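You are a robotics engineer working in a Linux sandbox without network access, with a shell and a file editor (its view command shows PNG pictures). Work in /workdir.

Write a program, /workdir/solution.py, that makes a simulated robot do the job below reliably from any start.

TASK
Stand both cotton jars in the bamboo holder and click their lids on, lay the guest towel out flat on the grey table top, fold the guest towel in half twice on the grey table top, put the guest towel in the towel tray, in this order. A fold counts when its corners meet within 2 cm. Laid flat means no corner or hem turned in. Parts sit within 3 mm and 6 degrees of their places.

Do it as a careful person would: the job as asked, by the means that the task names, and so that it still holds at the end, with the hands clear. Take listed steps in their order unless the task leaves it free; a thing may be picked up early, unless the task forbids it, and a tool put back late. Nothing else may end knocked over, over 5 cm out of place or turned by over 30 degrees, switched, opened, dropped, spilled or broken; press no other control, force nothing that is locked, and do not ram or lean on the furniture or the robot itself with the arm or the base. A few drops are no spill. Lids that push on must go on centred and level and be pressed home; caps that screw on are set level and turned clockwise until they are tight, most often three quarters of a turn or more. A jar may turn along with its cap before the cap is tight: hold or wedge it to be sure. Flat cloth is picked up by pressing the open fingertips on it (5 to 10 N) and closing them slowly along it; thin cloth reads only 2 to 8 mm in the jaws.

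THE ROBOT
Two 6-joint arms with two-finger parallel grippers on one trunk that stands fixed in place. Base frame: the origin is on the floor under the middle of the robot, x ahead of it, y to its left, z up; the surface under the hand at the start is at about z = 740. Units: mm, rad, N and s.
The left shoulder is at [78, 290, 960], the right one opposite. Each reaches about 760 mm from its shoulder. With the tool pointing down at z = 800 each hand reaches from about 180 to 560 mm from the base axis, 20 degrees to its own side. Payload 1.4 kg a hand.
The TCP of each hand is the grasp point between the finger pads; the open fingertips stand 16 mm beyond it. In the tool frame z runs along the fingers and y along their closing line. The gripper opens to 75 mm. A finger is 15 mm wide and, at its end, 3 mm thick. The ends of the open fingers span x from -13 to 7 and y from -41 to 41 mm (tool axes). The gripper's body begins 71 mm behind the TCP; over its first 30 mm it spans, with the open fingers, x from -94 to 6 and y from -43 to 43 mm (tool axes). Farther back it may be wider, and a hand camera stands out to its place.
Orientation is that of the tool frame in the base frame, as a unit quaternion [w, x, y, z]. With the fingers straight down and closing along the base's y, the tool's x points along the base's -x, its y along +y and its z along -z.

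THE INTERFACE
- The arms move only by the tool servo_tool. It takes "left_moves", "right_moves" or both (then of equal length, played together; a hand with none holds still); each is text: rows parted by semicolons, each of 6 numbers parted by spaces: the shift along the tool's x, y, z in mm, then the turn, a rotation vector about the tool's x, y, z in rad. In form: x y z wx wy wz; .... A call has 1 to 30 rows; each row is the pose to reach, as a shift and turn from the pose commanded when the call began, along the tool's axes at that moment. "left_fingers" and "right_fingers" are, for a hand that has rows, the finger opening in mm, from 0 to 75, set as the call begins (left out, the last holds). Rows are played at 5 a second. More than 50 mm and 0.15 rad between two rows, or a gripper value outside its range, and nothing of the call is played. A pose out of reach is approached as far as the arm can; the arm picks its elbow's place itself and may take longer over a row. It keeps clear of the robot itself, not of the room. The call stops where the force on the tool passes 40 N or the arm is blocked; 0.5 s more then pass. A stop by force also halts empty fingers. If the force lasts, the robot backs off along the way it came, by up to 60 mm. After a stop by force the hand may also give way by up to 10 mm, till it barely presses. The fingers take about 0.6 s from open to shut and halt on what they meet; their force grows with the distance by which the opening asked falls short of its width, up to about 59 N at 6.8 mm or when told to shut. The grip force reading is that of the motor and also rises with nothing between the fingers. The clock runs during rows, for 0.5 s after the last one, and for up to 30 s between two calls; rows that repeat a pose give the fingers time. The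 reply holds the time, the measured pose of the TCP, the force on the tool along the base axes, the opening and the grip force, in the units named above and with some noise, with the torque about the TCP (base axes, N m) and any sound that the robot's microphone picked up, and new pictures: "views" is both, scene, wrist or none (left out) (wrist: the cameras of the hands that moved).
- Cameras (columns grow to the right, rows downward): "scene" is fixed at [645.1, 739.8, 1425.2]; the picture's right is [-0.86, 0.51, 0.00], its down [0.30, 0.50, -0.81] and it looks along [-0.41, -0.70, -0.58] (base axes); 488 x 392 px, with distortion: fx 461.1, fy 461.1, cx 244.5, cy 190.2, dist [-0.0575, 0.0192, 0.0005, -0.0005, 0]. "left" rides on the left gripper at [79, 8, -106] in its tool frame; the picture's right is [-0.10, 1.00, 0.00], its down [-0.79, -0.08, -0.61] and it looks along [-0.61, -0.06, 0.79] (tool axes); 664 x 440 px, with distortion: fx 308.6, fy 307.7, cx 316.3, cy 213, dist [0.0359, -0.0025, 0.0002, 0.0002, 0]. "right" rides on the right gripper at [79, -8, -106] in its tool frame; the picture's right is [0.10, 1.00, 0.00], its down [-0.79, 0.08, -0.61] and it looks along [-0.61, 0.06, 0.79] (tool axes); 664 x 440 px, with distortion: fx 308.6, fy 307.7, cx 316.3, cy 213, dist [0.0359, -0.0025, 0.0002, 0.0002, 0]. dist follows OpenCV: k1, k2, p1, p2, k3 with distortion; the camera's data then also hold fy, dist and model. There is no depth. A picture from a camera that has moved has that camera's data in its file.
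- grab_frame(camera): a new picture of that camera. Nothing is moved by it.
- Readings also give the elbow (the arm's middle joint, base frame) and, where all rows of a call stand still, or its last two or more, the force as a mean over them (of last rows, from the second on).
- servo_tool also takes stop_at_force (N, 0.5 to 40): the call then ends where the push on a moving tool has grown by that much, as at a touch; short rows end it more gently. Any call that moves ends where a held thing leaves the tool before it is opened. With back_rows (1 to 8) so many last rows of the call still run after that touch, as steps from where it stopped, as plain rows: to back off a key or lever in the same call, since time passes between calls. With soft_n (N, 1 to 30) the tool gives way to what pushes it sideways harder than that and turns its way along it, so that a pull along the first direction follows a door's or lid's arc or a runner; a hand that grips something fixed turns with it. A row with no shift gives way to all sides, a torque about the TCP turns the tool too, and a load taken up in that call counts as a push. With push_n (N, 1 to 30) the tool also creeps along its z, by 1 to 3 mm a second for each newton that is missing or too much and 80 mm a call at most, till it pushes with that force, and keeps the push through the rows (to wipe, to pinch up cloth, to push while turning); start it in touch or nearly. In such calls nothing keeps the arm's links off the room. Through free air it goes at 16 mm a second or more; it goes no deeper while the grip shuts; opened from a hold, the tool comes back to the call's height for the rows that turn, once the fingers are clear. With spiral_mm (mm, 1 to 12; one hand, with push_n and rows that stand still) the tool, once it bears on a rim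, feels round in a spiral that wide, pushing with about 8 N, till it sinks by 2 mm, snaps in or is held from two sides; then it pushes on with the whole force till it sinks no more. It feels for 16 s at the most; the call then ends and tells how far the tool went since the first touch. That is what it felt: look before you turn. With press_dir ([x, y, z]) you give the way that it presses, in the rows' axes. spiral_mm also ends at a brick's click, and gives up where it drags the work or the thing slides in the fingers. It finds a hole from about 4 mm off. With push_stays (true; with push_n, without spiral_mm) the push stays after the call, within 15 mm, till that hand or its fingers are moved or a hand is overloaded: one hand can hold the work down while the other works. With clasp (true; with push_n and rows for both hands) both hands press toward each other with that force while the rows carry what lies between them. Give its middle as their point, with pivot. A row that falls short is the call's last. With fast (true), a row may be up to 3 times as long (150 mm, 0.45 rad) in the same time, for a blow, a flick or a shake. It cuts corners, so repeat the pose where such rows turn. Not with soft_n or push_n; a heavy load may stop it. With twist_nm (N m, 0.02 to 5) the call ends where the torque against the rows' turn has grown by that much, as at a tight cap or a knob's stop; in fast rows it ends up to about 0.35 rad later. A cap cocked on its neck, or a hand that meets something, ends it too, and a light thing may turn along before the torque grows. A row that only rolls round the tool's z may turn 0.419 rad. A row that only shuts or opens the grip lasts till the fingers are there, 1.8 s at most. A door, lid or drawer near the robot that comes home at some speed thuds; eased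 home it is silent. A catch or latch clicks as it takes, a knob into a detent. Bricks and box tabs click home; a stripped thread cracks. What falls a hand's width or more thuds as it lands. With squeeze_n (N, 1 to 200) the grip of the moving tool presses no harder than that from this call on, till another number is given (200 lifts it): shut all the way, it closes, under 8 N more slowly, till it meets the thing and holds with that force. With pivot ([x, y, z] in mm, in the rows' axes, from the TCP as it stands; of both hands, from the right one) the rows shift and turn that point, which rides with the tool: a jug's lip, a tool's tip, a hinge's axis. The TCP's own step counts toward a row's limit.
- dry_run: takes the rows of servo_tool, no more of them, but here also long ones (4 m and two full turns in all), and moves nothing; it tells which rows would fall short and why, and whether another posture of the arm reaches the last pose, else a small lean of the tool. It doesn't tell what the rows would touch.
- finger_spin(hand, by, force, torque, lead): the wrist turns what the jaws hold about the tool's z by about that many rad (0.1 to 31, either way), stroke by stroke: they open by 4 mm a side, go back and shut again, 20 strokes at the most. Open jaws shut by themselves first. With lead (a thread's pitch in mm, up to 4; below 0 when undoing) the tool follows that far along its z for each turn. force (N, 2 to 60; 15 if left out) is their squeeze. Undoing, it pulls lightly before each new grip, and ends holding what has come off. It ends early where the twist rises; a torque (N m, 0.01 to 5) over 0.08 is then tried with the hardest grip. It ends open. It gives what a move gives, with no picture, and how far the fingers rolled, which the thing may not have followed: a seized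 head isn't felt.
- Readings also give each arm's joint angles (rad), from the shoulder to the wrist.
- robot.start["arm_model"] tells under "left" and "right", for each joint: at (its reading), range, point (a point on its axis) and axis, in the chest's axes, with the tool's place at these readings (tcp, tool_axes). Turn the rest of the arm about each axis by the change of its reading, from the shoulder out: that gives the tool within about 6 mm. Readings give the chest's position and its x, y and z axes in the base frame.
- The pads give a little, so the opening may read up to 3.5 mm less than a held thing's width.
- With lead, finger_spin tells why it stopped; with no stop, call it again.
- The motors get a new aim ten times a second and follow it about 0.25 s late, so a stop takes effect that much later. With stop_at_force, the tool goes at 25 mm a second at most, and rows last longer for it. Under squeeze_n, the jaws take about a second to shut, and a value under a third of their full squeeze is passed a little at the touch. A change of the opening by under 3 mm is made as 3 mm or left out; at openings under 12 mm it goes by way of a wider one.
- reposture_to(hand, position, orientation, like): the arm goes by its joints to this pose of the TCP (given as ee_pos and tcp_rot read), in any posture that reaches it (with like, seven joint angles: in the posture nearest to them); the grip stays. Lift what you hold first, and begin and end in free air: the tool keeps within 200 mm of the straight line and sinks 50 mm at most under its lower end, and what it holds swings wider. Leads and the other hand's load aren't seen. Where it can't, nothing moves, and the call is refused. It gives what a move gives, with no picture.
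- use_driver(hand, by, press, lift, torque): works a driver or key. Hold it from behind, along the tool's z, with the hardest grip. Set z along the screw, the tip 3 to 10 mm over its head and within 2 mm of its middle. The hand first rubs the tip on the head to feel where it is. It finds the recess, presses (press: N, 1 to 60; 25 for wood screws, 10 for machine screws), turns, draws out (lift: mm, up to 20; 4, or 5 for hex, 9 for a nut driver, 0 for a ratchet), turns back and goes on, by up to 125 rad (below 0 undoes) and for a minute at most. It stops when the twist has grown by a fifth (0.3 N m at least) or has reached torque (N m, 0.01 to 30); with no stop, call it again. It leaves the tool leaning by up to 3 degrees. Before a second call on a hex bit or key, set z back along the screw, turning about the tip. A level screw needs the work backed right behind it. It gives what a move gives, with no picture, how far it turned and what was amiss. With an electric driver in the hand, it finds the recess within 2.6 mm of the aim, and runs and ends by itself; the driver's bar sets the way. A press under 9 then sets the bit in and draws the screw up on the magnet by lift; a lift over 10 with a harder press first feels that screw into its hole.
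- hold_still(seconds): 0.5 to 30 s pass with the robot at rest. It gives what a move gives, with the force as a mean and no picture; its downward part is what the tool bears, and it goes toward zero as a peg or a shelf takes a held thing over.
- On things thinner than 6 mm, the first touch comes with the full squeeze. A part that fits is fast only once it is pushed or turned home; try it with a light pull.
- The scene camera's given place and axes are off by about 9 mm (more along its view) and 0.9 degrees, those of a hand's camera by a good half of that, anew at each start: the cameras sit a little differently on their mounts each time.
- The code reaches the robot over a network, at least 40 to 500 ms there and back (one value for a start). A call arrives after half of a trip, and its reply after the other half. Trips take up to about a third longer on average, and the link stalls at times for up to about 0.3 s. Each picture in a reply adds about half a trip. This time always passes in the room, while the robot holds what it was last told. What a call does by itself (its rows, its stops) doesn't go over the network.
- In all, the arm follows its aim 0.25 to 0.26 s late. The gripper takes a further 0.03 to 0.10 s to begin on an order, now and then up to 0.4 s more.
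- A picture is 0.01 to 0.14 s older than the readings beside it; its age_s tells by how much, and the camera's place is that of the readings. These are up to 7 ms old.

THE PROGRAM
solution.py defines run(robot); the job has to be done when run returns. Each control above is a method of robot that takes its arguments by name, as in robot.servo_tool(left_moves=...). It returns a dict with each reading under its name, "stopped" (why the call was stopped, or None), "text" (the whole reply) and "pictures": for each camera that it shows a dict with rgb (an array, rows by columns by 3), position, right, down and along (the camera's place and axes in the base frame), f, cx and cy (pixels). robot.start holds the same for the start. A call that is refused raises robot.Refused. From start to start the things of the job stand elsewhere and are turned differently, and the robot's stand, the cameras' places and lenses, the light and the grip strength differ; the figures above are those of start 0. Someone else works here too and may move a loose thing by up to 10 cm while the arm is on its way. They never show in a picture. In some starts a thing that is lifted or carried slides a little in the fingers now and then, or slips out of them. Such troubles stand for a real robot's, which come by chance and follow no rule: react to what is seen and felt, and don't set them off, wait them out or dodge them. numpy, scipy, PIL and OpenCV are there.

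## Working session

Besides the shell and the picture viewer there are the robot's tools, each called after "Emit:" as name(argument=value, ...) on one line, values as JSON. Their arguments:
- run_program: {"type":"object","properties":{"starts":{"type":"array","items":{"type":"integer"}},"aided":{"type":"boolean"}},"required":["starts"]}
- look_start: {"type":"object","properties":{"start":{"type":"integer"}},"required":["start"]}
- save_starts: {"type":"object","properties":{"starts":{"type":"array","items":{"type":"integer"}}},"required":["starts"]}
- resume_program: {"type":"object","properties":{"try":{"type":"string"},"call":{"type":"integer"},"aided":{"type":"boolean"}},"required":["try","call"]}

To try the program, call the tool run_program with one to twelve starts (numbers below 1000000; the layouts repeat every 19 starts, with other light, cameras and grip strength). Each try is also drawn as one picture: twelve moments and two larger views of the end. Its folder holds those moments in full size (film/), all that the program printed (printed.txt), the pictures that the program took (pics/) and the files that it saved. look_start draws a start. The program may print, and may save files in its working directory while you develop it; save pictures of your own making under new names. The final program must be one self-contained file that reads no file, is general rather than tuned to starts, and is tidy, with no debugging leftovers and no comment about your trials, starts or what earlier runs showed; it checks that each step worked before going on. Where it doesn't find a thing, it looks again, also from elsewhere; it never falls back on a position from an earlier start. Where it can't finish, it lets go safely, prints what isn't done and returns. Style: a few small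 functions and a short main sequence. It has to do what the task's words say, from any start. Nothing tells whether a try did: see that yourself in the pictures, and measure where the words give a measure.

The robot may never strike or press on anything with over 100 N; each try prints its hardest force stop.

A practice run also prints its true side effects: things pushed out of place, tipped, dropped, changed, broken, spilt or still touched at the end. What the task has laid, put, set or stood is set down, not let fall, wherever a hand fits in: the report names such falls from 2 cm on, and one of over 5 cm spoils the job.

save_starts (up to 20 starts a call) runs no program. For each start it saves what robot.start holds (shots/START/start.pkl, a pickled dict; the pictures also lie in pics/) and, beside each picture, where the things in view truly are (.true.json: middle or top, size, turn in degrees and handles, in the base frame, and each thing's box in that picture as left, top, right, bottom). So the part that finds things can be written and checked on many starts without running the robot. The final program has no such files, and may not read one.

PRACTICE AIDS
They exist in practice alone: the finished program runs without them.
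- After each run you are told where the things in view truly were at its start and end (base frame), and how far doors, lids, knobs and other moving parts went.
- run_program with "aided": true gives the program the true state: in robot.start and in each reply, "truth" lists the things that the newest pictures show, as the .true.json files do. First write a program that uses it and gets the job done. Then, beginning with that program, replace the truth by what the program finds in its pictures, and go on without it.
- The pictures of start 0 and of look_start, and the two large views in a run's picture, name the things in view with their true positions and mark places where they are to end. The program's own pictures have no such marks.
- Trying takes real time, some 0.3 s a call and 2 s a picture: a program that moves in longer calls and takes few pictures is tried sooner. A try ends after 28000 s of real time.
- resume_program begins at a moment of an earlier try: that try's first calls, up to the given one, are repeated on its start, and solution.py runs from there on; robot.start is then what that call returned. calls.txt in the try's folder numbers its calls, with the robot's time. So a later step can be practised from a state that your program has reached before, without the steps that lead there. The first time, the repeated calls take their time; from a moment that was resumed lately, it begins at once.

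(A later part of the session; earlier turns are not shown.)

```bash
cd /workdir; ls; wc -l src/*.py dev/*.py; cat src/p1_*.py
```

```text
dev
pics
runs
shots
solution.py
src
start0
tmp
   247 src/p1_geometry.py
    87 src/p2_motion.py
   300 src/p3_vision.py
   308 src/p4_scene.py
   342 src/p5_jars.py
   589 src/p6_towel.py
    84 dev/base.py
    40 dev/cal0.py
     6 dev/calls.py
    33 dev/cam.py
    24 dev/collect.py
     9 dev/e1.py
    65 dev/e10.py
    72 dev/e11.py
    79 dev/e12.py
   113 dev/e13.py
   112 dev/e14.py
    20 dev/e15.py
    24 dev/e16.py
     9 dev/e2.py
    14 dev/e3.py
    37 dev/e4.py
    48 dev/e5.py
    38 dev/e6.py
    33 dev/e7.py
    32 dev/e8.py
    51 dev/e9.py
    45 dev/edge.py
    35 dev/errfit.py
    69 dev/fitdims.py
    13 dev/fitset.py
    95 dev/gripfit.py
    17 dev/kin0.py
    20 dev/lg.py
   102 dev/lib8.py
   109 dev/logwrap.py
     8 dev/mkstate.py
    24 dev/mock.py
    20 dev/mock2.py
    10 dev/montage.py
   223 dev/p6_old.py
    14 dev/replay.py
     9 dev/showlog.py
    11 dev/snaps.py
     3 dev/stack.py
    10 dev/tops.py
    42 dev/truepose.py
    37 dev/truepose2.py
    47 dev/tsurvey.py
    24 dev/x1.py
    18 dev/x2.py
    27 dev/x3.py
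    20 dev/x4.py
    20 dev/x5.py
  3888 total
"""Stand two cotton jars in their holder and lid them; flatten, fold and put away a guest towel.

The arms' readings are centimetres and degrees off, so the program first looks round with the hand
cameras and fits the arms' errors together with the places of the things. All poses after that are
true ones: 4 x 4 matrices in the base frame, in millimetres.
"""
import copy
import itertools
from collections import namedtuple
from functools import cached_property
from operator import itemgetter

import cv2
import numpy as np
from scipy.ndimage import gaussian_filter1d, map_coordinates, maximum_filter1d
from scipy.spatial.transform import Rotation

TABLE = 740.0
UP = np.array([0.0, 0.0, 1.0])
by_first = itemgetter(0)


class Failed(Exception):
    """A step could not be done."""


# ---------------------------------------------------------------- geometry

def turn(vector):
    return cv2.Rodrigues(np.asarray(vector, float))[0]


def turn_of(rotation):
    sine = (rotation - rotation.T)[[2, 0, 1], [1, 2, 0]] / 2
    if np.trace(rotation) < 0:
        return Rotation.from_matrix(rotation).as_rotvec()
    return sine / np.sinc(np.arctan2(length(sine), (np.trace(rotation) - 1) / 2) / np.pi)


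def about_y(angle):
    return turn([0, angle, 0])


def about_z(angle):
    return turn([0, 0, angle])


def frame(place=(0, 0, 0), rotation=None):
    pose = np.eye(4)
    pose[:3, 3] = place
    if rotation is not None:
        pose[:3, :3] = rotation
    return pose


def nudge(twist):
    return frame(twist[:3], turn(twist[3:]))


def twist_of(pose):
    return np.r_[pose[:3, 3], turn_of(pose[:3, :3])]


def inverse(pose):
    return frame(-pose[:3, 3] @ pose[:3, :3], pose[:3, :3].T)


def carry(pose, points):
    return np.asarray(points, float) @ pose[:3, :3].T + pose[:3, 3]


def shifted(pose, shift):
    return frame(shift) @ pose


def raised(pose, z):
    return shifted(pose, UP * max(0, z - pose[2, 3]))


def between(first, last, share):
    swing = turn(share * turn_of(first[:3, :3].T @ last[:3, :3]))
    return frame(first[:3, 3] + share * (last[:3, 3] - first[:3, 3]), first[:3, :3] @ swing)


def length(vector):
    return np.sqrt(np.einsum("...i,...i", vector, vector))


def unit(vector):
    return vector / (length(vector)[..., None] + 1e-12)


def heading(vector):
    return np.arctan2(vector[1], vector[0])


def toward(angle):
    return np.array([np.cos(angle), np.sin(angle)])


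def left_of(vector):
    return np.stack([-vector[..., 1], vector[..., 0]], -1)


def at_height(place, z):
    return np.array([place[0], place[1], z])


def off_segment(points, first, last):
    share = np.clip((points - first) @ (last - first) / (length(last - first) ** 2 + 1e-9), 0, 1)
    return length(points - first - share[..., None] * (last - first))


# ---------------------------------------------------------------- the arms' geometry

DOWN = np.diag([-1.0, 1.0, -1.0])
LOWEST = np.array([-2.583, -1.536, 0.5, -1.536, 0.035, -2.059])
HIGHEST = np.array([3.019, 2.059, 3.054, 1.536, 3.107, 2.059])
UPPER_ARM, FOREARM, WRIST_DROP = 264.0, np.array([245.0, 0, 60]), 74.0
WRIST_TO_TCP = np.array([44.0, 0, 166.3])
# The arm's errors: six joint offsets, the shift and lean of its foot, the give of four joints.
USUAL_ERRORS = np.r_[np.zeros(10), -0.012, 0, 1e-3, 1.8e-3, 5.5e-3, 0.03]
ERROR_SPREAD = np.r_[0.02, 0.02, 0.02, 0.06, 0.04, 0.06, 12, 7, 6, 0.004, 0.008, 0.002, 5e-4, 1e-3, 2e-3, 0.016]
STIFFNESS = np.array([420.0, 420.0, 280.0, 24.0, 24.0, 24.0])
CAMERA_MOUNT = {"left": frame([79.5, 7.9, -105.7], turn([-0.496, -0.548, 1.602])),
                "right": frame([79.5, -7.9, -105.7], turn([-0.533, -0.484, 1.416]))}


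def aimed(bearing, tilt=0.0, spin=0.0):
    """The tool pointing down, leaned out along a bearing by tilt and rolled about its axis by spin."""
    return about_z(bearing) @ about_y(-tilt) @ about_z(spin) @ DOWN


class Arm:
    """One arm: its chain of joints, its fitted errors and its camera's mount."""

    def __init__(self, name):
        self.name = name
        self.side = 1.0 if name == "left" else -1.0
        self.foot = np.array([60.0, 300.0 * self.side, 960.0])
        self.errors = USUAL_ERRORS.copy()
        self.mount = CAMERA_MOUNT[name]
        self.white = self.reading = self.joints = self.opening = self.force = self.held = self.order = None
        self.calls = 0

    def chain(self, joints):
        """The tool's pose and the places of shoulder, elbow and the two wrist joints, as built."""
        rotation = about_z(-self.side * joints[0])
        places = [self.foot + rotation[:, 0] * 20]
        links = (UP * UPPER_ARM, FOREARM, -UP * WRIST_DROP)
        for angle, link in zip(joints[1:4] - [0, np.pi / 2, np.pi / 2], links):
            rotation = rotation @ about_y(angle)
            places.append(places[-1] + rotation @ link)
        rotation = rotation @ turn([self.side * (joints[4] - np.pi / 2), 0, 0])
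        rotation = rotation @ about_z(self.side * joints[5]) @ DOWN
        return frame(places[-1] + rotation @ WRIST_TO_TCP, rotation), np.array(places)

    def solve(self, pose):
        """The joint angles of a pose as built; one out of reach gives a straight elbow."""
        wrist = carry(pose, -WRIST_TO_TCP) - self.foot
        bearing = heading(wrist)
        m = about_z(-bearing) @ pose[:3, :3] @ DOWN
        pitch, sway = np.arctan2(m[0, 2], m[2, 2]), np.arcsin(np.clip(-m[1, 2], -1, 1))
        out = length(wrist[:2]) - 20 + WRIST_DROP * np.sin(pitch)
        up = wrist[2] + WRIST_DROP * np.cos(pitch)
        fore = length(FOREARM)
        bend = np.arccos(np.clip((out**2 + up**2 - UPPER_ARM**2 - fore**2) / (2 * UPPER_ARM * fore), -1, 1))
        shoulder = np.arctan2(out, up) - np.arctan2(fore * np.sin(bend), UPPER_ARM + fore * np.cos(bend))
        elbow = bend + np.arctan2(FOREARM[2], FOREARM[0])
        return np.array([-self.side * bearing, shoulder, elbow, pitch + np.pi - shoulder - elbow,
                         np.pi / 2 + self.side * sway, self.side * np.arctan2(m[1, 0], m[1, 1])])

    def load(self, joints):
        """The torque of the arm's own weight on its second to fifth joint, in N m."""
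        tool, places = self.chain(joints)
        middles = np.vstack([(places[:3] + places[1:]) / 2, places[3] + tool[:3, :3] @ [5, 0, 57]])
        weights = np.array([12.8, 9.8, 4.4, 11.3]) / 1000
        moments = np.array([weights[k:] @ (middles[k:, :2] - places[k, :2]) for k in range(4)])
        out = toward(-self.side * joints[0])
        return np.r_[moments[:3] @ out, self.side * np.cos(joints[1:4].sum()) * moments[3] @ left_of(out)]

    def truly(self, joints, errors=None, load=None):
        """Where the tool truly is when the motors read these angles."""
        errors = self.errors if errors is None else errors
        give = np.r_[0, errors[12:] * (self.load(joints) if load is None else load), 0]
        stand = frame(self.foot) @ nudge(errors[6:12]) @ frame(-self.foot)
        return stand @ self.chain(joints + errors[:6] + give)[0]

    def to_joints(self, pose):
        """The motor angles that put the tool truly at a pose."""
        stand = frame(self.foot) @ nudge(self.errors[6:12]) @ frame(-self.foot)
        joints = self.solve(inverse(stand) @ pose) - self.errors[:6]
        return joints - np.r_[0, self.errors[12:] * self.load(joints), 0]

    def slack(self, pose):
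        """How far, in rad, the joints stay from their ends, and the elbow from straight; below zero: out of reach."""
        joints = self.to_joints(pose)
        return min(((joints - LOWEST) * [1, 1, 0.5, 1, 1, 1]).min(), (HIGHEST - joints).min())

    def pressing(self, pose, force):
        """The order that makes the soft joints push straight down with a force, the tool resting at a pose."""
        joints = self.solve(pose)
        levers = self.chain(joints)[0][2, 3] - np.array([self.chain(joints + step)[0][2, 3] for step in np.eye(6) / 1000])
        return self.chain(joints + force * levers / STIFFNESS)[0]

    def swing(self, first, last):
        """Poses from one to another with the joints turning evenly, no lower than a straight line."""
        start, end = self.to_joints(first), self.to_joints(last)
        count = rows_between(first, last, ROW_SHIFT)
        path = [self.truly(start + (end - start) * (k + 1) / count) for k in range(count)]
        heights = np.linspace(first[2, 3], last[2, 3], count + 1)[1:]
        return [raised(pose, z) for pose, z in zip(path[:-1], heights)] + [last]

    def bearing(self, place):
        return heading(np.asarray(place)[:2] - self.foot[:2])

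    def distance(self, place):
        return length(np.asarray(place)[:2] - self.foot[:2])

    def polar(self, inward, distance, z, tilt=0.0, spin=0.0):
        """A pose by its bearing toward the robot's middle and its distance from the arm's foot."""
        bearing = -self.side * inward
        place = at_height(self.foot[:2] + distance * toward(bearing), z)
        return frame(place, aimed(bearing, tilt, -self.side * spin))

    def body(self, pose=None):
        """Points along the arm and its hand, at a pose or as they stand."""
        tool, places = self.chain(self.joints if pose is None else self.to_joints(pose))
        line = np.vstack([places, carry(tool, [[-44, 0, -100], [0, 0, -30], [0, 0, -100], [79, 0, -106]])])
        return np.linspace(line[:-1], line[1:], 6).reshape(-1, 3)

    @property
    def pose(self):
        return self.truly(self.joints)

    @property
    def place(self):
        return self.pose[:3, 3]

    @property
    def aim(self):
        """The pose that the arm was last told to take."""
        return self.truly(self.solve(self.order))

    def built(self, pose):
        """What the arm reads when it truly is at a pose."""
        return self.chain(self.to_joints(pose))[0]
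```

```bash
cd /workdir; cat src/p2_*.py
```

```text
# ---------------------------------------------------------------- moving

ROW_SHIFT, ROW_TURN = 45.0, 0.13


def rows_between(first, last, step):
    shift = length(last[:3, 3] - first[:3, 3])
    swing = length(turn_of(first[:3, :3].T @ last[:3, :3]))
    return int(np.ceil(max(1, shift / step, swing / ROW_TURN)))


class Rig:
    """The robot, commanded in true poses."""

    def __init__(self, robot):
        self.robot, self.heard, self.stopped = robot, "", False
        self.arms = (Arm("left"), Arm("right"))
        self.note(robot.start)
        for arm in self.arms:
            arm.order = arm.reading

    def other(self, arm):
        return self.arms[arm is self.arms[0]]

    def note(self, reply):
        self.reply = reply
        self.heard += str(reply.get("heard", ""))
        for arm in self.arms:
            w, x, y, z = reply[arm.name + "_tcp_rot"]
            arm.reading = frame(reply[arm.name + "_ee_pos"], Rotation.from_quat([x, y, z, w]).as_matrix())
            arm.joints = arm.solve(arm.reading)
            arm.opening = reply[arm.name + "_opening"]
            arm.force = np.array(reply[arm.name + "_ft_force"])

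    def send(self, rows, fingers=None, **options):
        """Play {arm: [pose from the last order, ...]} in one call; tell whether it stopped early."""
        for arm, poses in rows.items():
            options[arm.name + "_moves"] = "; ".join(" ".join("%.4f" % v for v in twist_of(p)) for p in poses)
            if fingers is not None:
                options[arm.name + "_fingers"] = fingers
        self.note(self.robot.servo_tool(**options))
        self.stopped = bool(self.reply["stopped"]) or any("out of reach" in key for key in self.reply)
        for arm, poses in rows.items():
            # The standing order is not told: after a stop or a push it is the reading, and near it otherwise.
            arm.calls = 1 if self.stopped or "push_n" in options else min(arm.calls + 1, 6)
            arm.order = between(arm.reading, arm.order @ poses[-1], 1 - 1 / arm.calls)
        return self.stopped

    def play(self, steps, views=None, **options):
        """Play {arm: [pose, ...]}, a row for each pose."""
        count = len(next(iter(steps.values())))
        for begin in range(0, count, 30):
            if views and begin + 30 >= count:
                options["views"] = views
            if self.send({arm: [inverse(arm.order) @ arm.built(pose) for pose in poses[begin:begin + 30]]
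                          for arm, poses in steps.items()}, **options):
                break
        return self.stopped

    def move(self, ways, step=ROW_SHIFT, rest=0, **options):
        """Move in straight lines through {arm: [pose, ...]}, both arms in time, and rest so many rows."""
        steps = {arm: [arm.aim] for arm in ways}
        for index in range(max(len(way) for way in ways.values())):
            goals = {arm: way[min(index, len(way) - 1)] for arm, way in ways.items()}
            count = max(rows_between(steps[arm][-1], goal, step) for arm, goal in goals.items())
            for arm, goal in goals.items():
                steps[arm] += [between(steps[arm][-1], goal, (k + 1) / count) for k in range(count)]
        return self.play({arm: poses[1:] + poses[-1:] * rest for arm, poses in steps.items()}, **options)

    def stay(self, arms, rows, **options):
        return self.send({arm: [np.eye(4)] * rows for arm in arms}, **options)

    def press(self, arm, force):
        """Push straight down from where the tool rests, slowly up to a force, and ease off again."""
        shares = np.r_[np.linspace(0.1, 1, 10), 1, 1, 0.7, 0.4, 0.15, 0]
        return self.send({arm: [inverse(arm.order) @ arm.pressing(arm.reading, force * share) for share in shares]})

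    def views(self, *arms):
        """Pictures from some hands, once they have come to rest."""
        for _ in range(4):
            before = [arm.place for arm in arms]
            self.stay(arms, 1, views="wrist")
            if max(length(arm.place - place) for arm, place in zip(arms, before)) < 2.5:
                break
        return [View(arm, self.reply["pictures"][arm.name], self.other(arm).body()) for arm in arms]
```

```bash
cd /workdir; cat src/p3_*.py
```

```text
# ---------------------------------------------------------------- pictures

# A finger's outline as the hand camera sees it, with the jaws wide open (tool frame).
FINGER = np.array([[6.3, 60, -48.8], [6, 45.1, -12.1], [5.8, 40.2, 16], [4.6, 37.9, 16],
                   [-5.1, 37.6, 15.2], [-17.5, 37.6, 1.4], [-45, 39.3, -30]])


class View:
    """A hand camera's picture, with the reading of its arm."""

    def __init__(self, arm, picture, beside):
        self.arm, self.picture, self.beside = arm, picture, beside
        self.joints, self.opening = arm.joints, arm.opening

    @property
    def camera(self):
        return self.arm.truly(self.joints) @ self.arm.mount

    def pixels(self, points):
        """Where points given in the camera's frame show in the picture."""
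        lens = self.picture
        x, y = np.moveaxis(points[..., :2] / np.maximum(points[..., 2:], 1.0), -1, 0)
        r2 = np.minimum(x * x + y * y, 3.0)
        gain = 1 + float(lens["dist"][0]) * r2 + float(lens["dist"][1]) * r2 * r2
        return np.stack([lens["f"] * x * gain + lens["cx"], lens["fy"] * y * gain + lens["cy"]], -1)

    @cached_property
    def layers(self):
        """Brightness and colour differences, with the table as white."""
        rgb = cv2.GaussianBlur(self.picture["rgb"].astype(np.float32), (0, 0), 0.7) / self.arm.white
        red, green, blue = cv2.split(rgb)
        light = (red + green + blue) / 3
        return {"light": light, "dark": -light, "either": light, "brown": red - blue, "green": 2 * (green - red),
                "tint": cv2.GaussianBlur(2 * (green - red) / (light + 0.05), (0, 0), 1.0)}

    def coloured(self, name):
        light = self.layers["light"] + 0.05
        brown, green = self.layers["brown"] / light, self.layers["green"] / light
        if name == "bamboo":
            return (brown > 0.33) & (-green < 1.04 * brown) & (-green > 0.6 * brown)
        if name == "walnut":
            return (brown > 0.33) & (-green > 1.04 * brown)
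        if name == "sage":
            return (green > 0.17) & (green < 0.58) & (brown > -0.36 * green) & (brown < 0)
        if name == "teal":
            return (green > 0.5) & (brown < -0.38 * green)
        return (light > 0.6) & (abs(brown) < 0.07) & (abs(green) < 0.08)

    @cached_property
    def clear(self):
        """The pixels that neither this hand nor the other arm covers."""
        covered = np.zeros(self.picture["rgb"].shape[:2], np.uint8)
        to_camera = inverse(self.arm.mount)
        finger = np.vstack([FINGER, [[-45, 39, -70], [6, 62, -75]]]) - [0, (75 - self.opening) / 2, 0]
        for side in (1, -1):
            cv2.fillPoly(covered, [self.pixels(carry(to_camera, finger * [1, side, 1])).astype(np.int32)], 1)
        covered[int(self.pixels(carry(to_camera, [6, 0, -60]))[1]) - 15:] = 1
        for point in carry(inverse(self.camera), self.beside):
            if point[2] > 60 and length(point[:2]) < 1.7 * point[2]:
                radius = 60 * self.picture["f"] * length(point) / point[2] ** 2
                cv2.circle(covered, self.pixels(point).astype(int).tolist(), int(radius), 1, -1)
        clear = cv2.dilate(covered, np.ones((11, 11), np.uint8)) == 0
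        clear[:2] = clear[:, :2] = clear[:, -2:] = False
        return clear

    def without(self, things):
        """This view with the pixels left out that some things cover."""
        covered = np.zeros(self.clear.shape, np.uint8)
        for thing in things:
            near = carry(inverse(self.camera) @ thing.pose, drum(JAR_RADIUS + 2, (0, KINDS[thing.kind].height)))
            if near[:, 2].min() > 30:
                cv2.fillConvexPoly(covered, cv2.convexHull(self.pixels(near).astype(np.int32)), 1)
        view = copy.copy(self)
        view.layers, view.clear = self.layers, self.clear & (covered == 0)
        return view

    def from_above(self, image, grid, z):
        """An image of this view laid on a level plane, and how well each cell is seen (0: not at all)."""
        camera = self.camera.astype(np.float32)
        rays = np.dstack([grid.places, np.full(grid.places.shape[:2], z, np.float32)]) - camera[:3, 3]
        points = rays @ camera[:3, :3]
        where = self.pixels(points).astype(np.float32)
        distance = length(rays)
        seen = cv2.remap(self.clear.astype(np.uint8), where, None, cv2.INTER_NEAREST) > 0
        seen &= (points[..., 2] > 30) & (-rays[..., 2] > 0.4 * distance)
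        sharpness = -rays[..., 2] * 400 / distance**2
        return cv2.remap(image.astype(np.float32), where, None, cv2.INTER_LINEAR), seen * sharpness


class Grid:
    """Square cells on the table; rows run along y and columns along x."""

    def __init__(self, centre, reach, cell):
        steps = np.arange(-int(reach / cell), int(reach / cell) + 1) * cell
        self.cell = cell
        self.places = (np.dstack(np.meshgrid(steps, steps)) + np.asarray(centre)[:2]).astype(np.float32)

    def index(self, places):
        return (np.asarray(places)[..., :2] - self.places[0, 0]) / self.cell

    def read(self, image, places):
        return sample(image, self.index(places))


def sample(image, where):
    return map_coordinates(image, [where[..., 1], where[..., 0]], float, order=1)


def table_white(pictures):
    """The colour that the table has for one camera."""
    rgb = np.vstack([p["rgb"][:170:4, ::4].reshape(-1, 3) for p in pictures]).astype(np.float32)
    light = rgb.mean(1, keepdims=True) + 1
    bright = light[:, 0] > np.percentile(light, 85)
    tint = np.median((rgb / light)[bright], 0)
    alike = (abs(rgb / light - tint).max(1) < 0.025) & (light[:, 0] > 0.7 * light[bright].min())
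    return tint * np.median(light[alike])


# ---------------------------------------------------------------- shapes, and fitting them to pictures

def ring(radius, z, x=0.0):
    angles = np.linspace(0, 2 * np.pi, 48, endpoint=False)
    return np.c_[x + radius * np.cos(angles), radius * np.sin(angles), np.full(48, z)]


def slab(long, wide, heights):
    return np.array(list(itertools.product((-long / 2, long / 2), (-wide / 2, wide / 2), heights)))


def drum(radius, heights):
    return np.vstack([ring(radius, z) for z in heights])


JAR_RADIUS, JAR_HEIGHT = 24.5, 70.0
LID_PLUG, LID_TOP, KNOB_TOP = 6.0, 12.6, 28.0
POCKET_SPACING, POCKET_FLOOR, HOLDER_TOP = 43.0, 8.0, 20.0
JARS = ("green jar", "white jar")

# size: the footprint (one number: round). spot: a colour, its height, the cell to search with, and the
# bands, by distance from the footprint's edge, that have the colour and that lack it. outlines: convex
# bodies, each with the layer that is higher inside it and the pixels by which blur makes it look wider.
Kind = namedtuple("Kind", "size height spot outlines")
KINDS = {
    "holder": Kind((160, 72), HOLDER_TOP, ("bamboo", 10, 5, (-40, -3), (12, 20)),
                   [(slab(160.4, 72.1, (0.6, HOLDER_TOP)), "brown", -0.26)]
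                   + [(ring(25.9, 19.8, x), "dark", -0.12) for x in (-POCKET_SPACING, POCKET_SPACING)]),
    "tray": Kind((230, 290), 25, ("walnut", 12, 10, (-50, -6), (14, 34)),
                 [(slab(227, 287.4, (4.8, 26.9)), "brown", -0.26)]),
    "table": Kind((1400, 700), 0, ("grey", 0, 16, (-90, -8), (8, 70)), [(slab(1400.7, 697, (-1.1,)), "light", 0.58)]),
    "lid": Kind((49,), KNOB_TOP, ("bamboo", 10, 2.5, (-25, -3), (6, 12)),
                [(drum(24.4, (LID_PLUG, LID_TOP)), "brown", -0.26)]),
    "green jar": Kind((49,), JAR_HEIGHT, ("sage", 69, 1.5, (-3, -0.5), (-25, -15)),
                      [(drum(24.3, (1.5, 70.4)), "tint", -0.14)]),
    "white jar": Kind((49,), JAR_HEIGHT, ("ridge", 69.8, 1.5, (-2.5, -0.5), (-7, -4.5)),
                      [(ring(22.4, 69.8), "dark", -0.7), (ring(23.8, 69.8), "light", 0.5),
                       (drum(24.3, (1.5, 70.4)), "either", 0)]),
    "towel": Kind((240,), 60, None, []),
}


def outside(kind, places):
    """How far places, in a thing's own frame, lie outside its footprint."""
    size = np.array(KINDS[kind].size)
    if len(size) == 1:
        return length(places[..., :2]) - size[0] / 2
    beyond = abs(places[..., :2]) - size / 2
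    return length(np.maximum(beyond, 0)) + np.minimum(beyond.max(-1), 0)


def evidence(views, colour, grid, z):
    """From -1 to 1: how surely each cell has a colour, over all views that see it."""
    total, weight = 0.0, 1e-6
    for view in views:
        if colour == "ridge":
            light, seen = view.from_above(view.layers["light"], grid, z)
            vote = np.clip((light / (cv2.GaussianBlur(light, (0, 0), 2.5) + 0.05) - 0.96) / 0.04, -1, 1)
            vote *= 1 - view.from_above(view.coloured("bamboo"), grid, z)[0]
        else:
            vote, seen = view.from_above(view.coloured(colour) * 2.0 - 1, grid, z)
        total, weight = total + vote * seen**2, weight + seen**2
    return (total / weight).astype(np.float32)


def spot(views, kind, centre, reach, foot=TABLE, count=1):
    """The likeliest rough poses of a kind of thing near a place, as (score, pose)."""
    size = KINDS[kind].size
    colour, z, cell, with_colour, without = KINDS[kind].spot
    span = length(size) / 2 + max(without[1], 2)
    grid, stencil = Grid(centre, reach + span, cell), Grid((0, 0), span, cell)
    votes = evidence(views, colour, grid, foot + z)
    yaws = np.arange(0, np.pi, 4 * cell / length(size)) if len(size) == 2 else [0.0]
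    scores = []
    for yaw in yaws:
        away = outside(kind, stencil.places @ about_z(yaw)[:2, :2])
        within, around = ((away >= low) & (away <= high) for low, high in (with_colour, without))
        pattern = (within / within.sum() - around / around.sum()) / 2
        scores.append(cv2.filter2D(votes, -1, pattern.astype(np.float32), borderType=cv2.BORDER_CONSTANT))
    best = np.where(length(grid.places - np.asarray(centre)[:2]) <= reach, np.max(scores, 0), -1)
    found = []
    for _ in range(count):
        at = np.unravel_index(best.argmax(), best.shape)
        yaw = yaws[np.argmax([score[at] for score in scores])]
        found.append((best[at], frame(at_height(grid.places[at], foot), about_z(yaw))))
        best[length(grid.places - grid.places[at]) < 0.9 * min(size)] = -1
    return found


def silhouette(seen, body):
    """Points, three pixels or so apart, on the outline of a convex body, and the outline's direction."""
    near = carry(seen, body)
    if near[:, 2].min() > 30:
        corners = body[cv2.convexHull((near[:, :2] / near[:, 2:]).astype(np.float32), returnPoints=False)[:, 0]]
    else:
        corners = body[cv2.convexHull(body[:, :2].astype(np.float32), clockwise=True, returnPoints=False)[:, 0]]
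    return along(corners, np.roll(corners, -1, 0), max(length(near).min() / 100, length(np.ptp(body, axis=0)) / 150))


def along(starts, ends, spacing):
    counts = np.maximum(1, length(ends - starts) / spacing).astype(int)
    shares = np.concatenate([(np.arange(n) + 0.5) / n for n in counts])[:, None]
    starts, ends = np.repeat(starts, counts, 0), np.repeat(ends, counts, 0)
    return starts + shares * (ends - starts), unit(ends - starts)


def edge_offsets(view, seen, points, directions, layer, blur, reach):
    """For outline points: how they move in the picture with the thing's twist, how far off their
    edges are (nan: none), and which of them are in sight."""
    near = carry(seen, points)
    where = view.pixels(near)
    outward = -left_of(unit(view.pixels(near + 0.01 * directions @ seen[:3, :3].T) - where))
    steps = np.arange(-reach - 1, reach + 1.1, 0.25)
    across = where[:, None] + steps[:, None] * outward[:, None]
    in_sight = (near[:, 2] > 30) & (sample(view.clear, across[:, ::8]).min(1) > 0.99)
    profile = sample(view.layers[layer], across)
    drop = profile[:, :-4] - profile[:, 4:]
    drop = abs(drop) if layer == "either" else drop
    best = drop.argmax(1)
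    sharp = (drop.max(1) > 0.025) & (best > 0) & (best < drop.shape[1] - 1)
    depth = np.maximum(near[:, 2:], 30)
    pull = np.c_[outward, -(outward * near[:, :2] / depth).sum(1)] * view.picture["f"] / depth @ seen[:3, :3]
    return np.c_[pull, np.cross(points, pull)], np.where(sharp, steps[2:-2][best] - blur, np.nan), in_sight


Fit = namedtuple("Fit", "seen gain offset shown matched")
ON_TABLE = np.array([30, 30, 1.0, 0.005, 0.005, 0.3])
ROUGHLY = np.array([30, 30, 15, 0.03, 0.03, 0.3])


def fit_outlines(view, seen, trace, reach, spread):
    """Fit a thing's pose in the camera's frame to the edges along trace(pose).

    The fit tells what the edges say of a further twist (gain @ twist = offset, in units of their
    noise), the share of the outline that is in sight and the share of that with an edge on it.
    """
    guess = seen
    for reach in np.maximum(2, reach * np.array([1, 0.7, 0.4, 0.2, 0.1, 0])):
        parts = [edge_offsets(view, seen, *part, np.round(reach)) for part in trace(seen)]
        gain, offset, in_sight = (np.concatenate(column) for column in zip(*parts))
        used = in_sight & np.isfinite(offset)
        if used.sum() < 12:
            return None
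        gain, offset, twist = gain[used], offset[used], np.zeros(6)
        for tolerance in (reach, reach / 2, reach / 4):
            weight = np.sqrt(min(1, 20 / used.sum())) / 0.25 / np.hypot(1, (offset - gain @ twist) / tolerance) ** 2
            twist = np.linalg.lstsq(np.vstack([gain * weight[:, None], np.diag(1 / spread)]),
                                    np.r_[offset * weight, twist_of(inverse(seen) @ guess) / spread])[0]
        seen, offset = seen @ nudge(twist), offset - gain @ twist
    summary = np.linalg.qr(np.c_[gain, offset] * weight[:, None], "r")[:6]
    return Fit(seen, summary[:, :6], summary[:, 6], in_sight.mean(), (abs(offset) < 0.8).sum() / in_sight.sum())


def fit(view, kind, pose, reach, spread=ON_TABLE):
    """Fit a kind of thing to a view, from a rough pose; a jar in its pocket has its foot hidden."""
    hidden = 11 if kind in JARS and abs(pose[2, 3] - TABLE - POCKET_FLOOR) < 4 else -np.inf

    def trace(seen):
        return [(*silhouette(seen, np.maximum(body, [-np.inf, -np.inf, hidden])), layer, blur)
                for body, layer, blur in KINDS[kind].outlines]

    return fit_outlines(view, inverse(view.camera) @ pose, trace, reach, spread)


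def fit_mount(arm, pictures):
    """Find how the camera sits on its hand from the open fingers, which stand still in all pictures."""
    mean = dict(pictures[0], rgb=np.mean([p["rgb"] for p in pictures], 0))
    view = View(arm, mean, [])
    view.clear = np.ones(mean["rgb"].shape[:2], bool)
    built = CAMERA_MOUNT[arm.name]
    fingers = [carry(inverse(built), finger) for finger in (FINGER[::-1], FINGER * [1, -1, 1])]
    points, directions = along(np.vstack([f[:-1] for f in fingers]), np.vstack([f[1:] for f in fingers]), 1.5)
    shifts = np.array(list(itertools.product(np.arange(-16, 17.0), np.arange(-16, 17.0), np.arange(-15, 16.0, 3))))
    where = view.pixels(points[::3] + shifts[:, None])
    outward = -3 * left_of(unit(view.pixels(points + 0.01 * directions) - view.pixels(points)))[::3]
    contrast = sample(view.layers["dark"], where - outward) - sample(view.layers["dark"], where + outward)
    first = frame(shifts[np.minimum(contrast, 0.4).mean(1).argmax()])
    found = fit_outlines(view, first, lambda _: [(points, directions, "dark", 0)], 6, np.r_[[4.0] * 3, [0.006] * 3])
    if found:
        arm.mount = built @ inverse(found.seen)
```

```bash
cd /workdir; cat src/p4_*.py
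```

```text
# ---------------------------------------------------------------- the things on the table

class Thing:
    """A thing of some kind; its pose has the origin in the middle of its foot. Its seat is its pocket's number."""

    def __init__(self, kind, pose):
        self.kind, self.pose, self.seat = kind, pose, None

    @property
    def place(self):
        return self.pose[:3, 3]


Sighting = namedtuple("Sighting", "arm joints thing fit")
SIGHTING_NOISE = np.array([0.4, 0.4, 0.4, 0.0015, 0.0015, 0.0015])


def adjust(arms, sightings, rounds=8):
    """Fit the arms' errors and the things' places to all sightings; tell each sighting's misfit."""
    things = list(dict.fromkeys(s.thing for s in sightings))
    postures = {id(s.joints): (s.arm, s.joints, s.arm.load(s.joints)) for s in sightings}
    whiten = np.array([np.linalg.inv(np.linalg.cholesky(np.eye(6) + s.fit.gain * SIGHTING_NOISE**2 @ s.fit.gain.T))
                       for s in sightings])
    count = len(USUAL_ERRORS)
    scale = np.r_[ERROR_SPREAD, 100, 100, 1]
    columns = np.array([np.r_[count * arms.index(s.arm) + np.arange(count),
                              2 * count + 3 * things.index(s.thing) + np.arange(3)] for s in sightings])

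    def slide(step):
        return nudge([step[0], step[1], 0, 0, 0, step[2]])

    def misfits(change):
        cameras = {key: inverse(arm.truly(joints, arm.errors + change[:count], load) @ arm.mount)
                   for key, (arm, joints, load) in postures.items()}
        moved = slide(change[count:])
        twists = [twist_of(inverse(s.fit.seen) @ cameras[id(s.joints)] @ s.thing.pose @ moved) for s in sightings]
        raw = [s.fit.gain @ twist - s.fit.offset for s, twist in zip(sightings, twists)]
        return np.einsum("nij,nj->ni", whiten, raw)

    for _ in range(rounds):
        misfit = misfits(0 * scale)
        slopes = np.stack([(misfits(1e-4 * change) - misfit) / 1e-4 for change in np.diag(scale)], -1)
        weight = 1 / np.hypot(1, length(misfit) / max(4, 2 * np.median(length(misfit))))
        design = np.zeros((len(sightings), 6, 2 * count + 3 * len(things)))
        np.put_along_axis(design, columns[:, None].repeat(6, 1), slopes * weight[:, None, None], 2)
        design = design.reshape(-1, design.shape[2])
        drift = np.r_[np.ravel([(arm.errors - USUAL_ERRORS) / ERROR_SPREAD for arm in arms]), [0] * 3 * len(things)]
        step = -np.linalg.solve(design.T @ design + np.eye(len(drift)),
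                                design.T @ (misfit * weight[:, None]).ravel() + drift)
        for arm, change in zip(arms, step[:2 * count].reshape(2, -1)):
            arm.errors = arm.errors + change * ERROR_SPREAD
        for thing, change in zip(things, step[2 * count:].reshape(-1, 3)):
            thing.pose = thing.pose @ slide(change * scale[count:] * [1, 1, len(KINDS[thing.kind].size) - 1])
    return length(misfits(0 * scale))


def convincing(found, shown=0.6, matched=0.6):
    return found is not None and found.shown >= shown and found.matched >= matched


def first_sightings(views, kind):
    """Sightings of a thing that there is one of, each view on its own, before the arms are fitted."""
    finds = []
    for view in views:
        score, pose = spot([view], kind, view.arm.foot, 800)[0]
        found = fit(view, kind, pose, 10, ROUGHLY) if score > 0.45 else None
        if convincing(found):
            finds.append((view, pose, found))
    if not finds:
        return []
    middle = min((pose for _, pose, _ in finds), key=lambda p: sum(length(p - q)[:2].sum() for _, q, _ in finds))
    thing, sightings = Thing(kind, middle), []
    for view, pose, found in finds:
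        if pose[:3, 0] @ middle[:3, 0] < 0:
            found = fit(view, kind, pose @ frame(rotation=about_z(np.pi)), 10, ROUGHLY)
        if found and length(pose[:2, 3] - middle[:2, 3]) < 130 and abs(pose[:3, 0] @ middle[:3, 0]) > 0.9:
            sightings.append(Sighting(view.arm, view.joints, thing, found))
    return sightings


# Where the hands look from at first: degrees inward, distance, height, degrees of tilt and of spin.
SURVEY = [(-70, 200, 985, -5, 0), (-30, 190, 975, -10, 0), (-15, 330, 1120, 35, 100), (0, 190, 975, -10, 0),
          (10, 330, 990, 5, 0), (15, 300, 920, 10, 35), (25, 330, 1120, 35, -100), (38, 330, 1000, 5, 0),
          (48, 210, 975, -10, 0)]
NEEDED = {"table": 1, "holder": 1, "tray": 1, "lid": 2, "green jar": 1, "white jar": 1}


def hand_points(opening):
    """Points on the fingers, the gripper's body and the camera, in the tool's frame."""
    finger = np.vstack([FINGER, [[-20, 45, -12], [6, 62, -72], [-45, 55, -72]]]) - [0, (75 - opening) / 2, 0]
    finger = np.vstack([finger, (finger + np.roll(finger, 1, 0)) / 2])
    body = np.array(list(itertools.product((-94, -60, -27, 6), (-43, 0, 43), (-71, -105, -150))))
    camera = np.array(list(itertools.product((40, 65, 93), (-22, 22), (-96, -125))))
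    return np.vstack([finger, finger * [1, -1, 1], body, camera])


class Scene:
    """What is known of the things on the table, and moves that keep clear of them."""

    def __init__(self, rig):
        self.rig, self.things, self.sightings, self.barred = rig, [], [], []

    def all(self, *kinds):
        return [thing for thing in self.things if thing.kind in kinds]

    def one(self, kind):
        return self.all(kind)[0]

    def inside_table(self, places):
        return -outside("table", carry(inverse(self.one("table").pose), np.insert(places[..., :2], 2, 0, -1)))

    def stand_gap(self, points):
        """The least distance of some points from the robot's platform and from the feet of its arms."""
        gaps = [(abs(points - [50, 0, 828]) - [118, 437, 33]).max(1)]
        gaps += [np.maximum(length((points - arm.foot)[:, :2]) - 66, abs(points[:, 2] - 930) - 80) for arm in self.rig.arms]
        return np.min(gaps)

    def gap(self, points, ignore=()):
        """The least distance of some points from the things and from the robot's stand."""
        gaps = [self.stand_gap(points)]
        for thing in self.things:
            if thing.kind != "table" and thing not in ignore:
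                local = carry(inverse(thing.pose), points)
                gaps.append(np.maximum(outside(thing.kind, local), local[:, 2] - KINDS[thing.kind].height).min())
        return min(gaps)

    def room(self, arm, pose, opening=None, ignore=()):
        """The least distance of a hand, and of what it holds, from anything.

        The robot keeps its own distance from its stand, and goes by its readings for that.
        """
        points = hand_points(arm.opening if opening is None else opening)
        as_read = self.stand_gap(carry(arm.built(pose), points)) - 2
        if arm.held:
            points = np.vstack([points, carry(arm.held.pose, drum(JAR_RADIUS, (0, 20))[::4])])
        points = carry(pose, points)
        return min(as_read, self.gap(points, ignore), points[:, 2].min() - TABLE)

    def way(self, arm, goal, room=12):
        """The lowest way to a pose that has room, or else the one with most room: up, across and down."""
        start, best = arm.aim, (-np.inf, None)
        room = min(room, max(12, min(self.room(arm, start), self.room(arm, goal)) - 5))
        for level in np.arange(min(start[2, 3], goal[2, 3]), max(start[2, 3], goal[2, 3], 980) + 12, 12):
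            across = [raised(start, level)] + arm.swing(raised(start, level), raised(goal, level))
            halves = [between(a, b, 0.5) for a, b in zip(across, across[1:])]
            least = min(min(self.room(arm, pose), 1000 * arm.slack(pose)) for pose in across[1:-1] + halves)
            if least >= room:
                return across + [goal]
            best = max(best, (least, across), key=by_first)
        return best[1] + [goal]

    def go(self, goals, room=12, **options):
        return self.rig.move({arm: self.way(arm, goal, room) for arm, goal in goals.items()}, **options)

    def look(self, goals, room=40, **options):
        self.go(goals, room, rest=1, **options)
        return self.rig.views(*goals)

    def park(self, *arms):
        goals = {arm: arm.polar(-0.3, 240, 980) for arm in arms}
        goals = {arm: goal for arm, goal in goals.items() if length(arm.place - goal[:3, 3]) > 30}
        if goals:
            self.go(goals, room=40)

    def viewpoint(self, arm, place, distance, swerve=0.0):
        """The steepest pose from which a hand's camera sees a place well clear of the fingers."""
        ahead = arm.mount[:3, 3] + distance * np.array([-0.29, 0, 0.957])
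        for tilt, closer in itertools.product(np.radians(np.arange(-15, 55, 5)), (1, 0.87)):
            rotation = aimed(arm.bearing(place) + swerve, tilt)
            pose = frame(place - rotation @ (ahead * [1, 1, closer]), rotation)
            if arm.slack(pose) > 0.06 and self.room(arm, pose, 75) > 25 and pose[2, 3] > TABLE + 125:
                return pose
        return None

    def sight(self, views, reach):
        """Fit each thing in each view, from where it is thought to be."""
        sightings = []
        for view, thing in itertools.product(views, [thing for thing in self.all(*NEEDED) if thing.seat is None]):
            bare = view.without(self.all(*JARS)) if thing.kind == "holder" else view
            found = fit(bare, thing.kind, thing.pose, reach, ROUGHLY)
            if convincing(found, 0.45 if len(KINDS[thing.kind].size) == 1 else 0.05, 0.5):
                sightings.append(Sighting(view.arm, view.joints, thing, found))
        return sightings

    def discover(self, views, kind):
        """Add the things of a kind that are still missing and that the views bear out."""
        for score, pose in spot(views, kind, (350, 0), 720, count=5):
            thing = Thing(kind, pose)
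            if len(self.all(kind)) == NEEDED[kind] or score < (0.2 if kind == "table" else 0.4):
                break
            if kind == "table" or (self.inside_table(thing.place) > 0 and self.gap(thing.place[None], self.all("towel")) > 10
                                   and any(convincing(fit(v, kind, pose, 6, ROUGHLY), 0.35) for v in views)):
                self.things.append(thing)

    def missing(self):
        return [kind for kind, count in NEEDED.items() if len(self.all(kind)) < count]

    def learn(self, views, reach):
        """Look for what is missing, and fit arms and things to the views anew."""
        for kind in self.missing():
            self.discover(views, kind)
        self.sightings = self.sight(views, reach)
        adjust(self.rig.arms, self.sightings, 5)

    def least_seen(self, views):
        """The place on the table, within an arm's reach, of which the views show least."""
        grid = Grid((350, 0), 720, 20)
        seen = np.max([view.from_above(view.clear, grid, TABLE + 50)[1] for view in views], 0)
        near = np.min([length(grid.places - arm.foot[:2]) for arm in self.rig.arms], 0) < 700
        lack = cv2.blur(near * (self.inside_table(grid.places) > 20) * np.maximum(0, 0.6 - seen), (7, 7))
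        return at_height(grid.places[np.unravel_index(lack.argmax(), lack.shape)], TABLE + 30)

    def survey(self):
        """Look round, find the things and fit the arms' errors to them, from coarse to fine."""
        arms, views = self.rig.arms, []
        for posts in zip(SURVEY[::-1], SURVEY):
            views += self.look({arm: arm.polar(np.radians(p[0]), p[1], p[2], *np.radians(p[3:]))
                                for arm, p in zip(arms, posts)})
        self.calibrate(views)
        grid = Grid((350, 0), 500, 10)
        heap = cv2.blur(evidence(views, "teal", grid, TABLE + 15), (17, 17)) - length(grid.places) / 2000
        self.things.append(Thing("towel", frame(at_height(grid.places.reshape(-1, 2)[heap.argmax()], TABLE))))
        for _ in range(6):
            if not self.missing():
                return
            place = self.least_seen(views)
            arm = min(arms, key=lambda arm: arm.distance(place))
            pose = self.viewpoint(arm, place, 380)
            if pose is not None:
                self.park(self.rig.other(arm))
                views += self.look({arm: pose})
                self.learn(views, 5)
        if self.missing():
            raise Failed("found no " + " and no ".join(self.missing()))

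    def calibrate(self, views):
        arms = self.rig.arms
        for arm in arms:
            pictures = [view.picture for view in views if view.arm is arm]
            arm.white = table_white(pictures)
            fit_mount(arm, pictures)
        rough = first_sightings(views, "holder") + first_sightings(views, "tray")
        if rough:
            adjust(arms, rough)
        self.discover(views, "table")
        if not self.things:
            raise Failed("found no table")
        for reach in (35, 15):
            adjust(arms, rough + self.sight(views, reach), 5)
        for reach in (8, 4):
            self.learn(views, reach)

    def moved(self, thing, pose):
        """Note a thing's new pose, with what stands on it; the sightings made so far keep the old ones."""
        change = pose @ inverse(thing.pose)
        riders = [other for other in self.things if other.place[2] > thing.place[2] + 1
                  and outside(thing.kind, carry(inverse(thing.pose), other.place)) < 0]
        for one in [thing] + riders:
            before = copy.copy(one)
            self.sightings = [s._replace(thing=before) if s.thing is one else s for s in self.sightings]
            one.pose = change @ one.pose

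    def measure(self, view, thing, shown=0.2):
        """A thing's pose as one view shows it, if it is about where it was."""
        bare = view.without(self.all(*JARS)) if thing.kind == "holder" else view
        found = fit(bare, thing.kind, thing.pose, 8)
        if not convincing(found, shown, {"white jar": 0.38, "green jar": 0.45}.get(thing.kind, 0.6)):
            return None
        pose = view.camera @ found.seen
        yaw = heading(pose[:, 0]) * (len(KINDS[thing.kind].size) - 1)
        return frame(at_height(pose[:2, 3], thing.place[2]), about_z(yaw))

    def refind(self, view, thing, near=None):
        """Measure a thing anew, also if someone has moved it; tell how far off it was (None: not found)."""
        before = thing.place
        pose = self.measure(view, thing)
        if pose is None:
            others = [other.place for other in self.all(thing.kind) if other is not thing]
            for score, guess in spot([view], thing.kind, before if near is None else near, 150, before[2], count=2):
                if pose is None and score > 0.3 and all(length(guess[:2, 3] - p[:2]) > 25 for p in others):
                    if guess[:3, 0] @ thing.pose[:3, 0] < 0:
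                        guess = guess @ frame(rotation=about_z(np.pi))
                    pose = self.measure(view, Thing(thing.kind, guess), 0.4)
        if pose is None:
            return None
        if length(twist_of(inverse(thing.pose) @ pose) * [1, 1, 1, 0, 0, 80 * (thing.kind == "holder")]) > 4:
            self.moved(thing, pose)
        self.sightings += self.sight([view], 5)
        adjust(self.rig.arms, self.sightings, 2)
        pose = self.measure(view, thing)
        thing.pose = thing.pose if pose is None else pose
        return length(thing.place - before)

    def search(self, thing, also=()):
        """Look for a thing from above, where it was and at other places, from one side after the other."""
        for swerve, place in itertools.product((0, 0.7, -0.7), [thing.place, *also]):
            place = at_height(place, thing.place[2] + KINDS[thing.kind].height / 2)
            for arm in sorted(self.rig.arms, key=lambda arm: (arm.held is not None, arm.distance(place))):
                pose = self.viewpoint(arm, place, 360, swerve)
                if pose is not None:
                    self.park(self.rig.other(arm))
                    view = self.look({arm: pose})[0]
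                    if self.refind(view, thing, place) is not None:
                        return view
                    break
        raise Failed("the %s is not to be found" % thing.kind)
```

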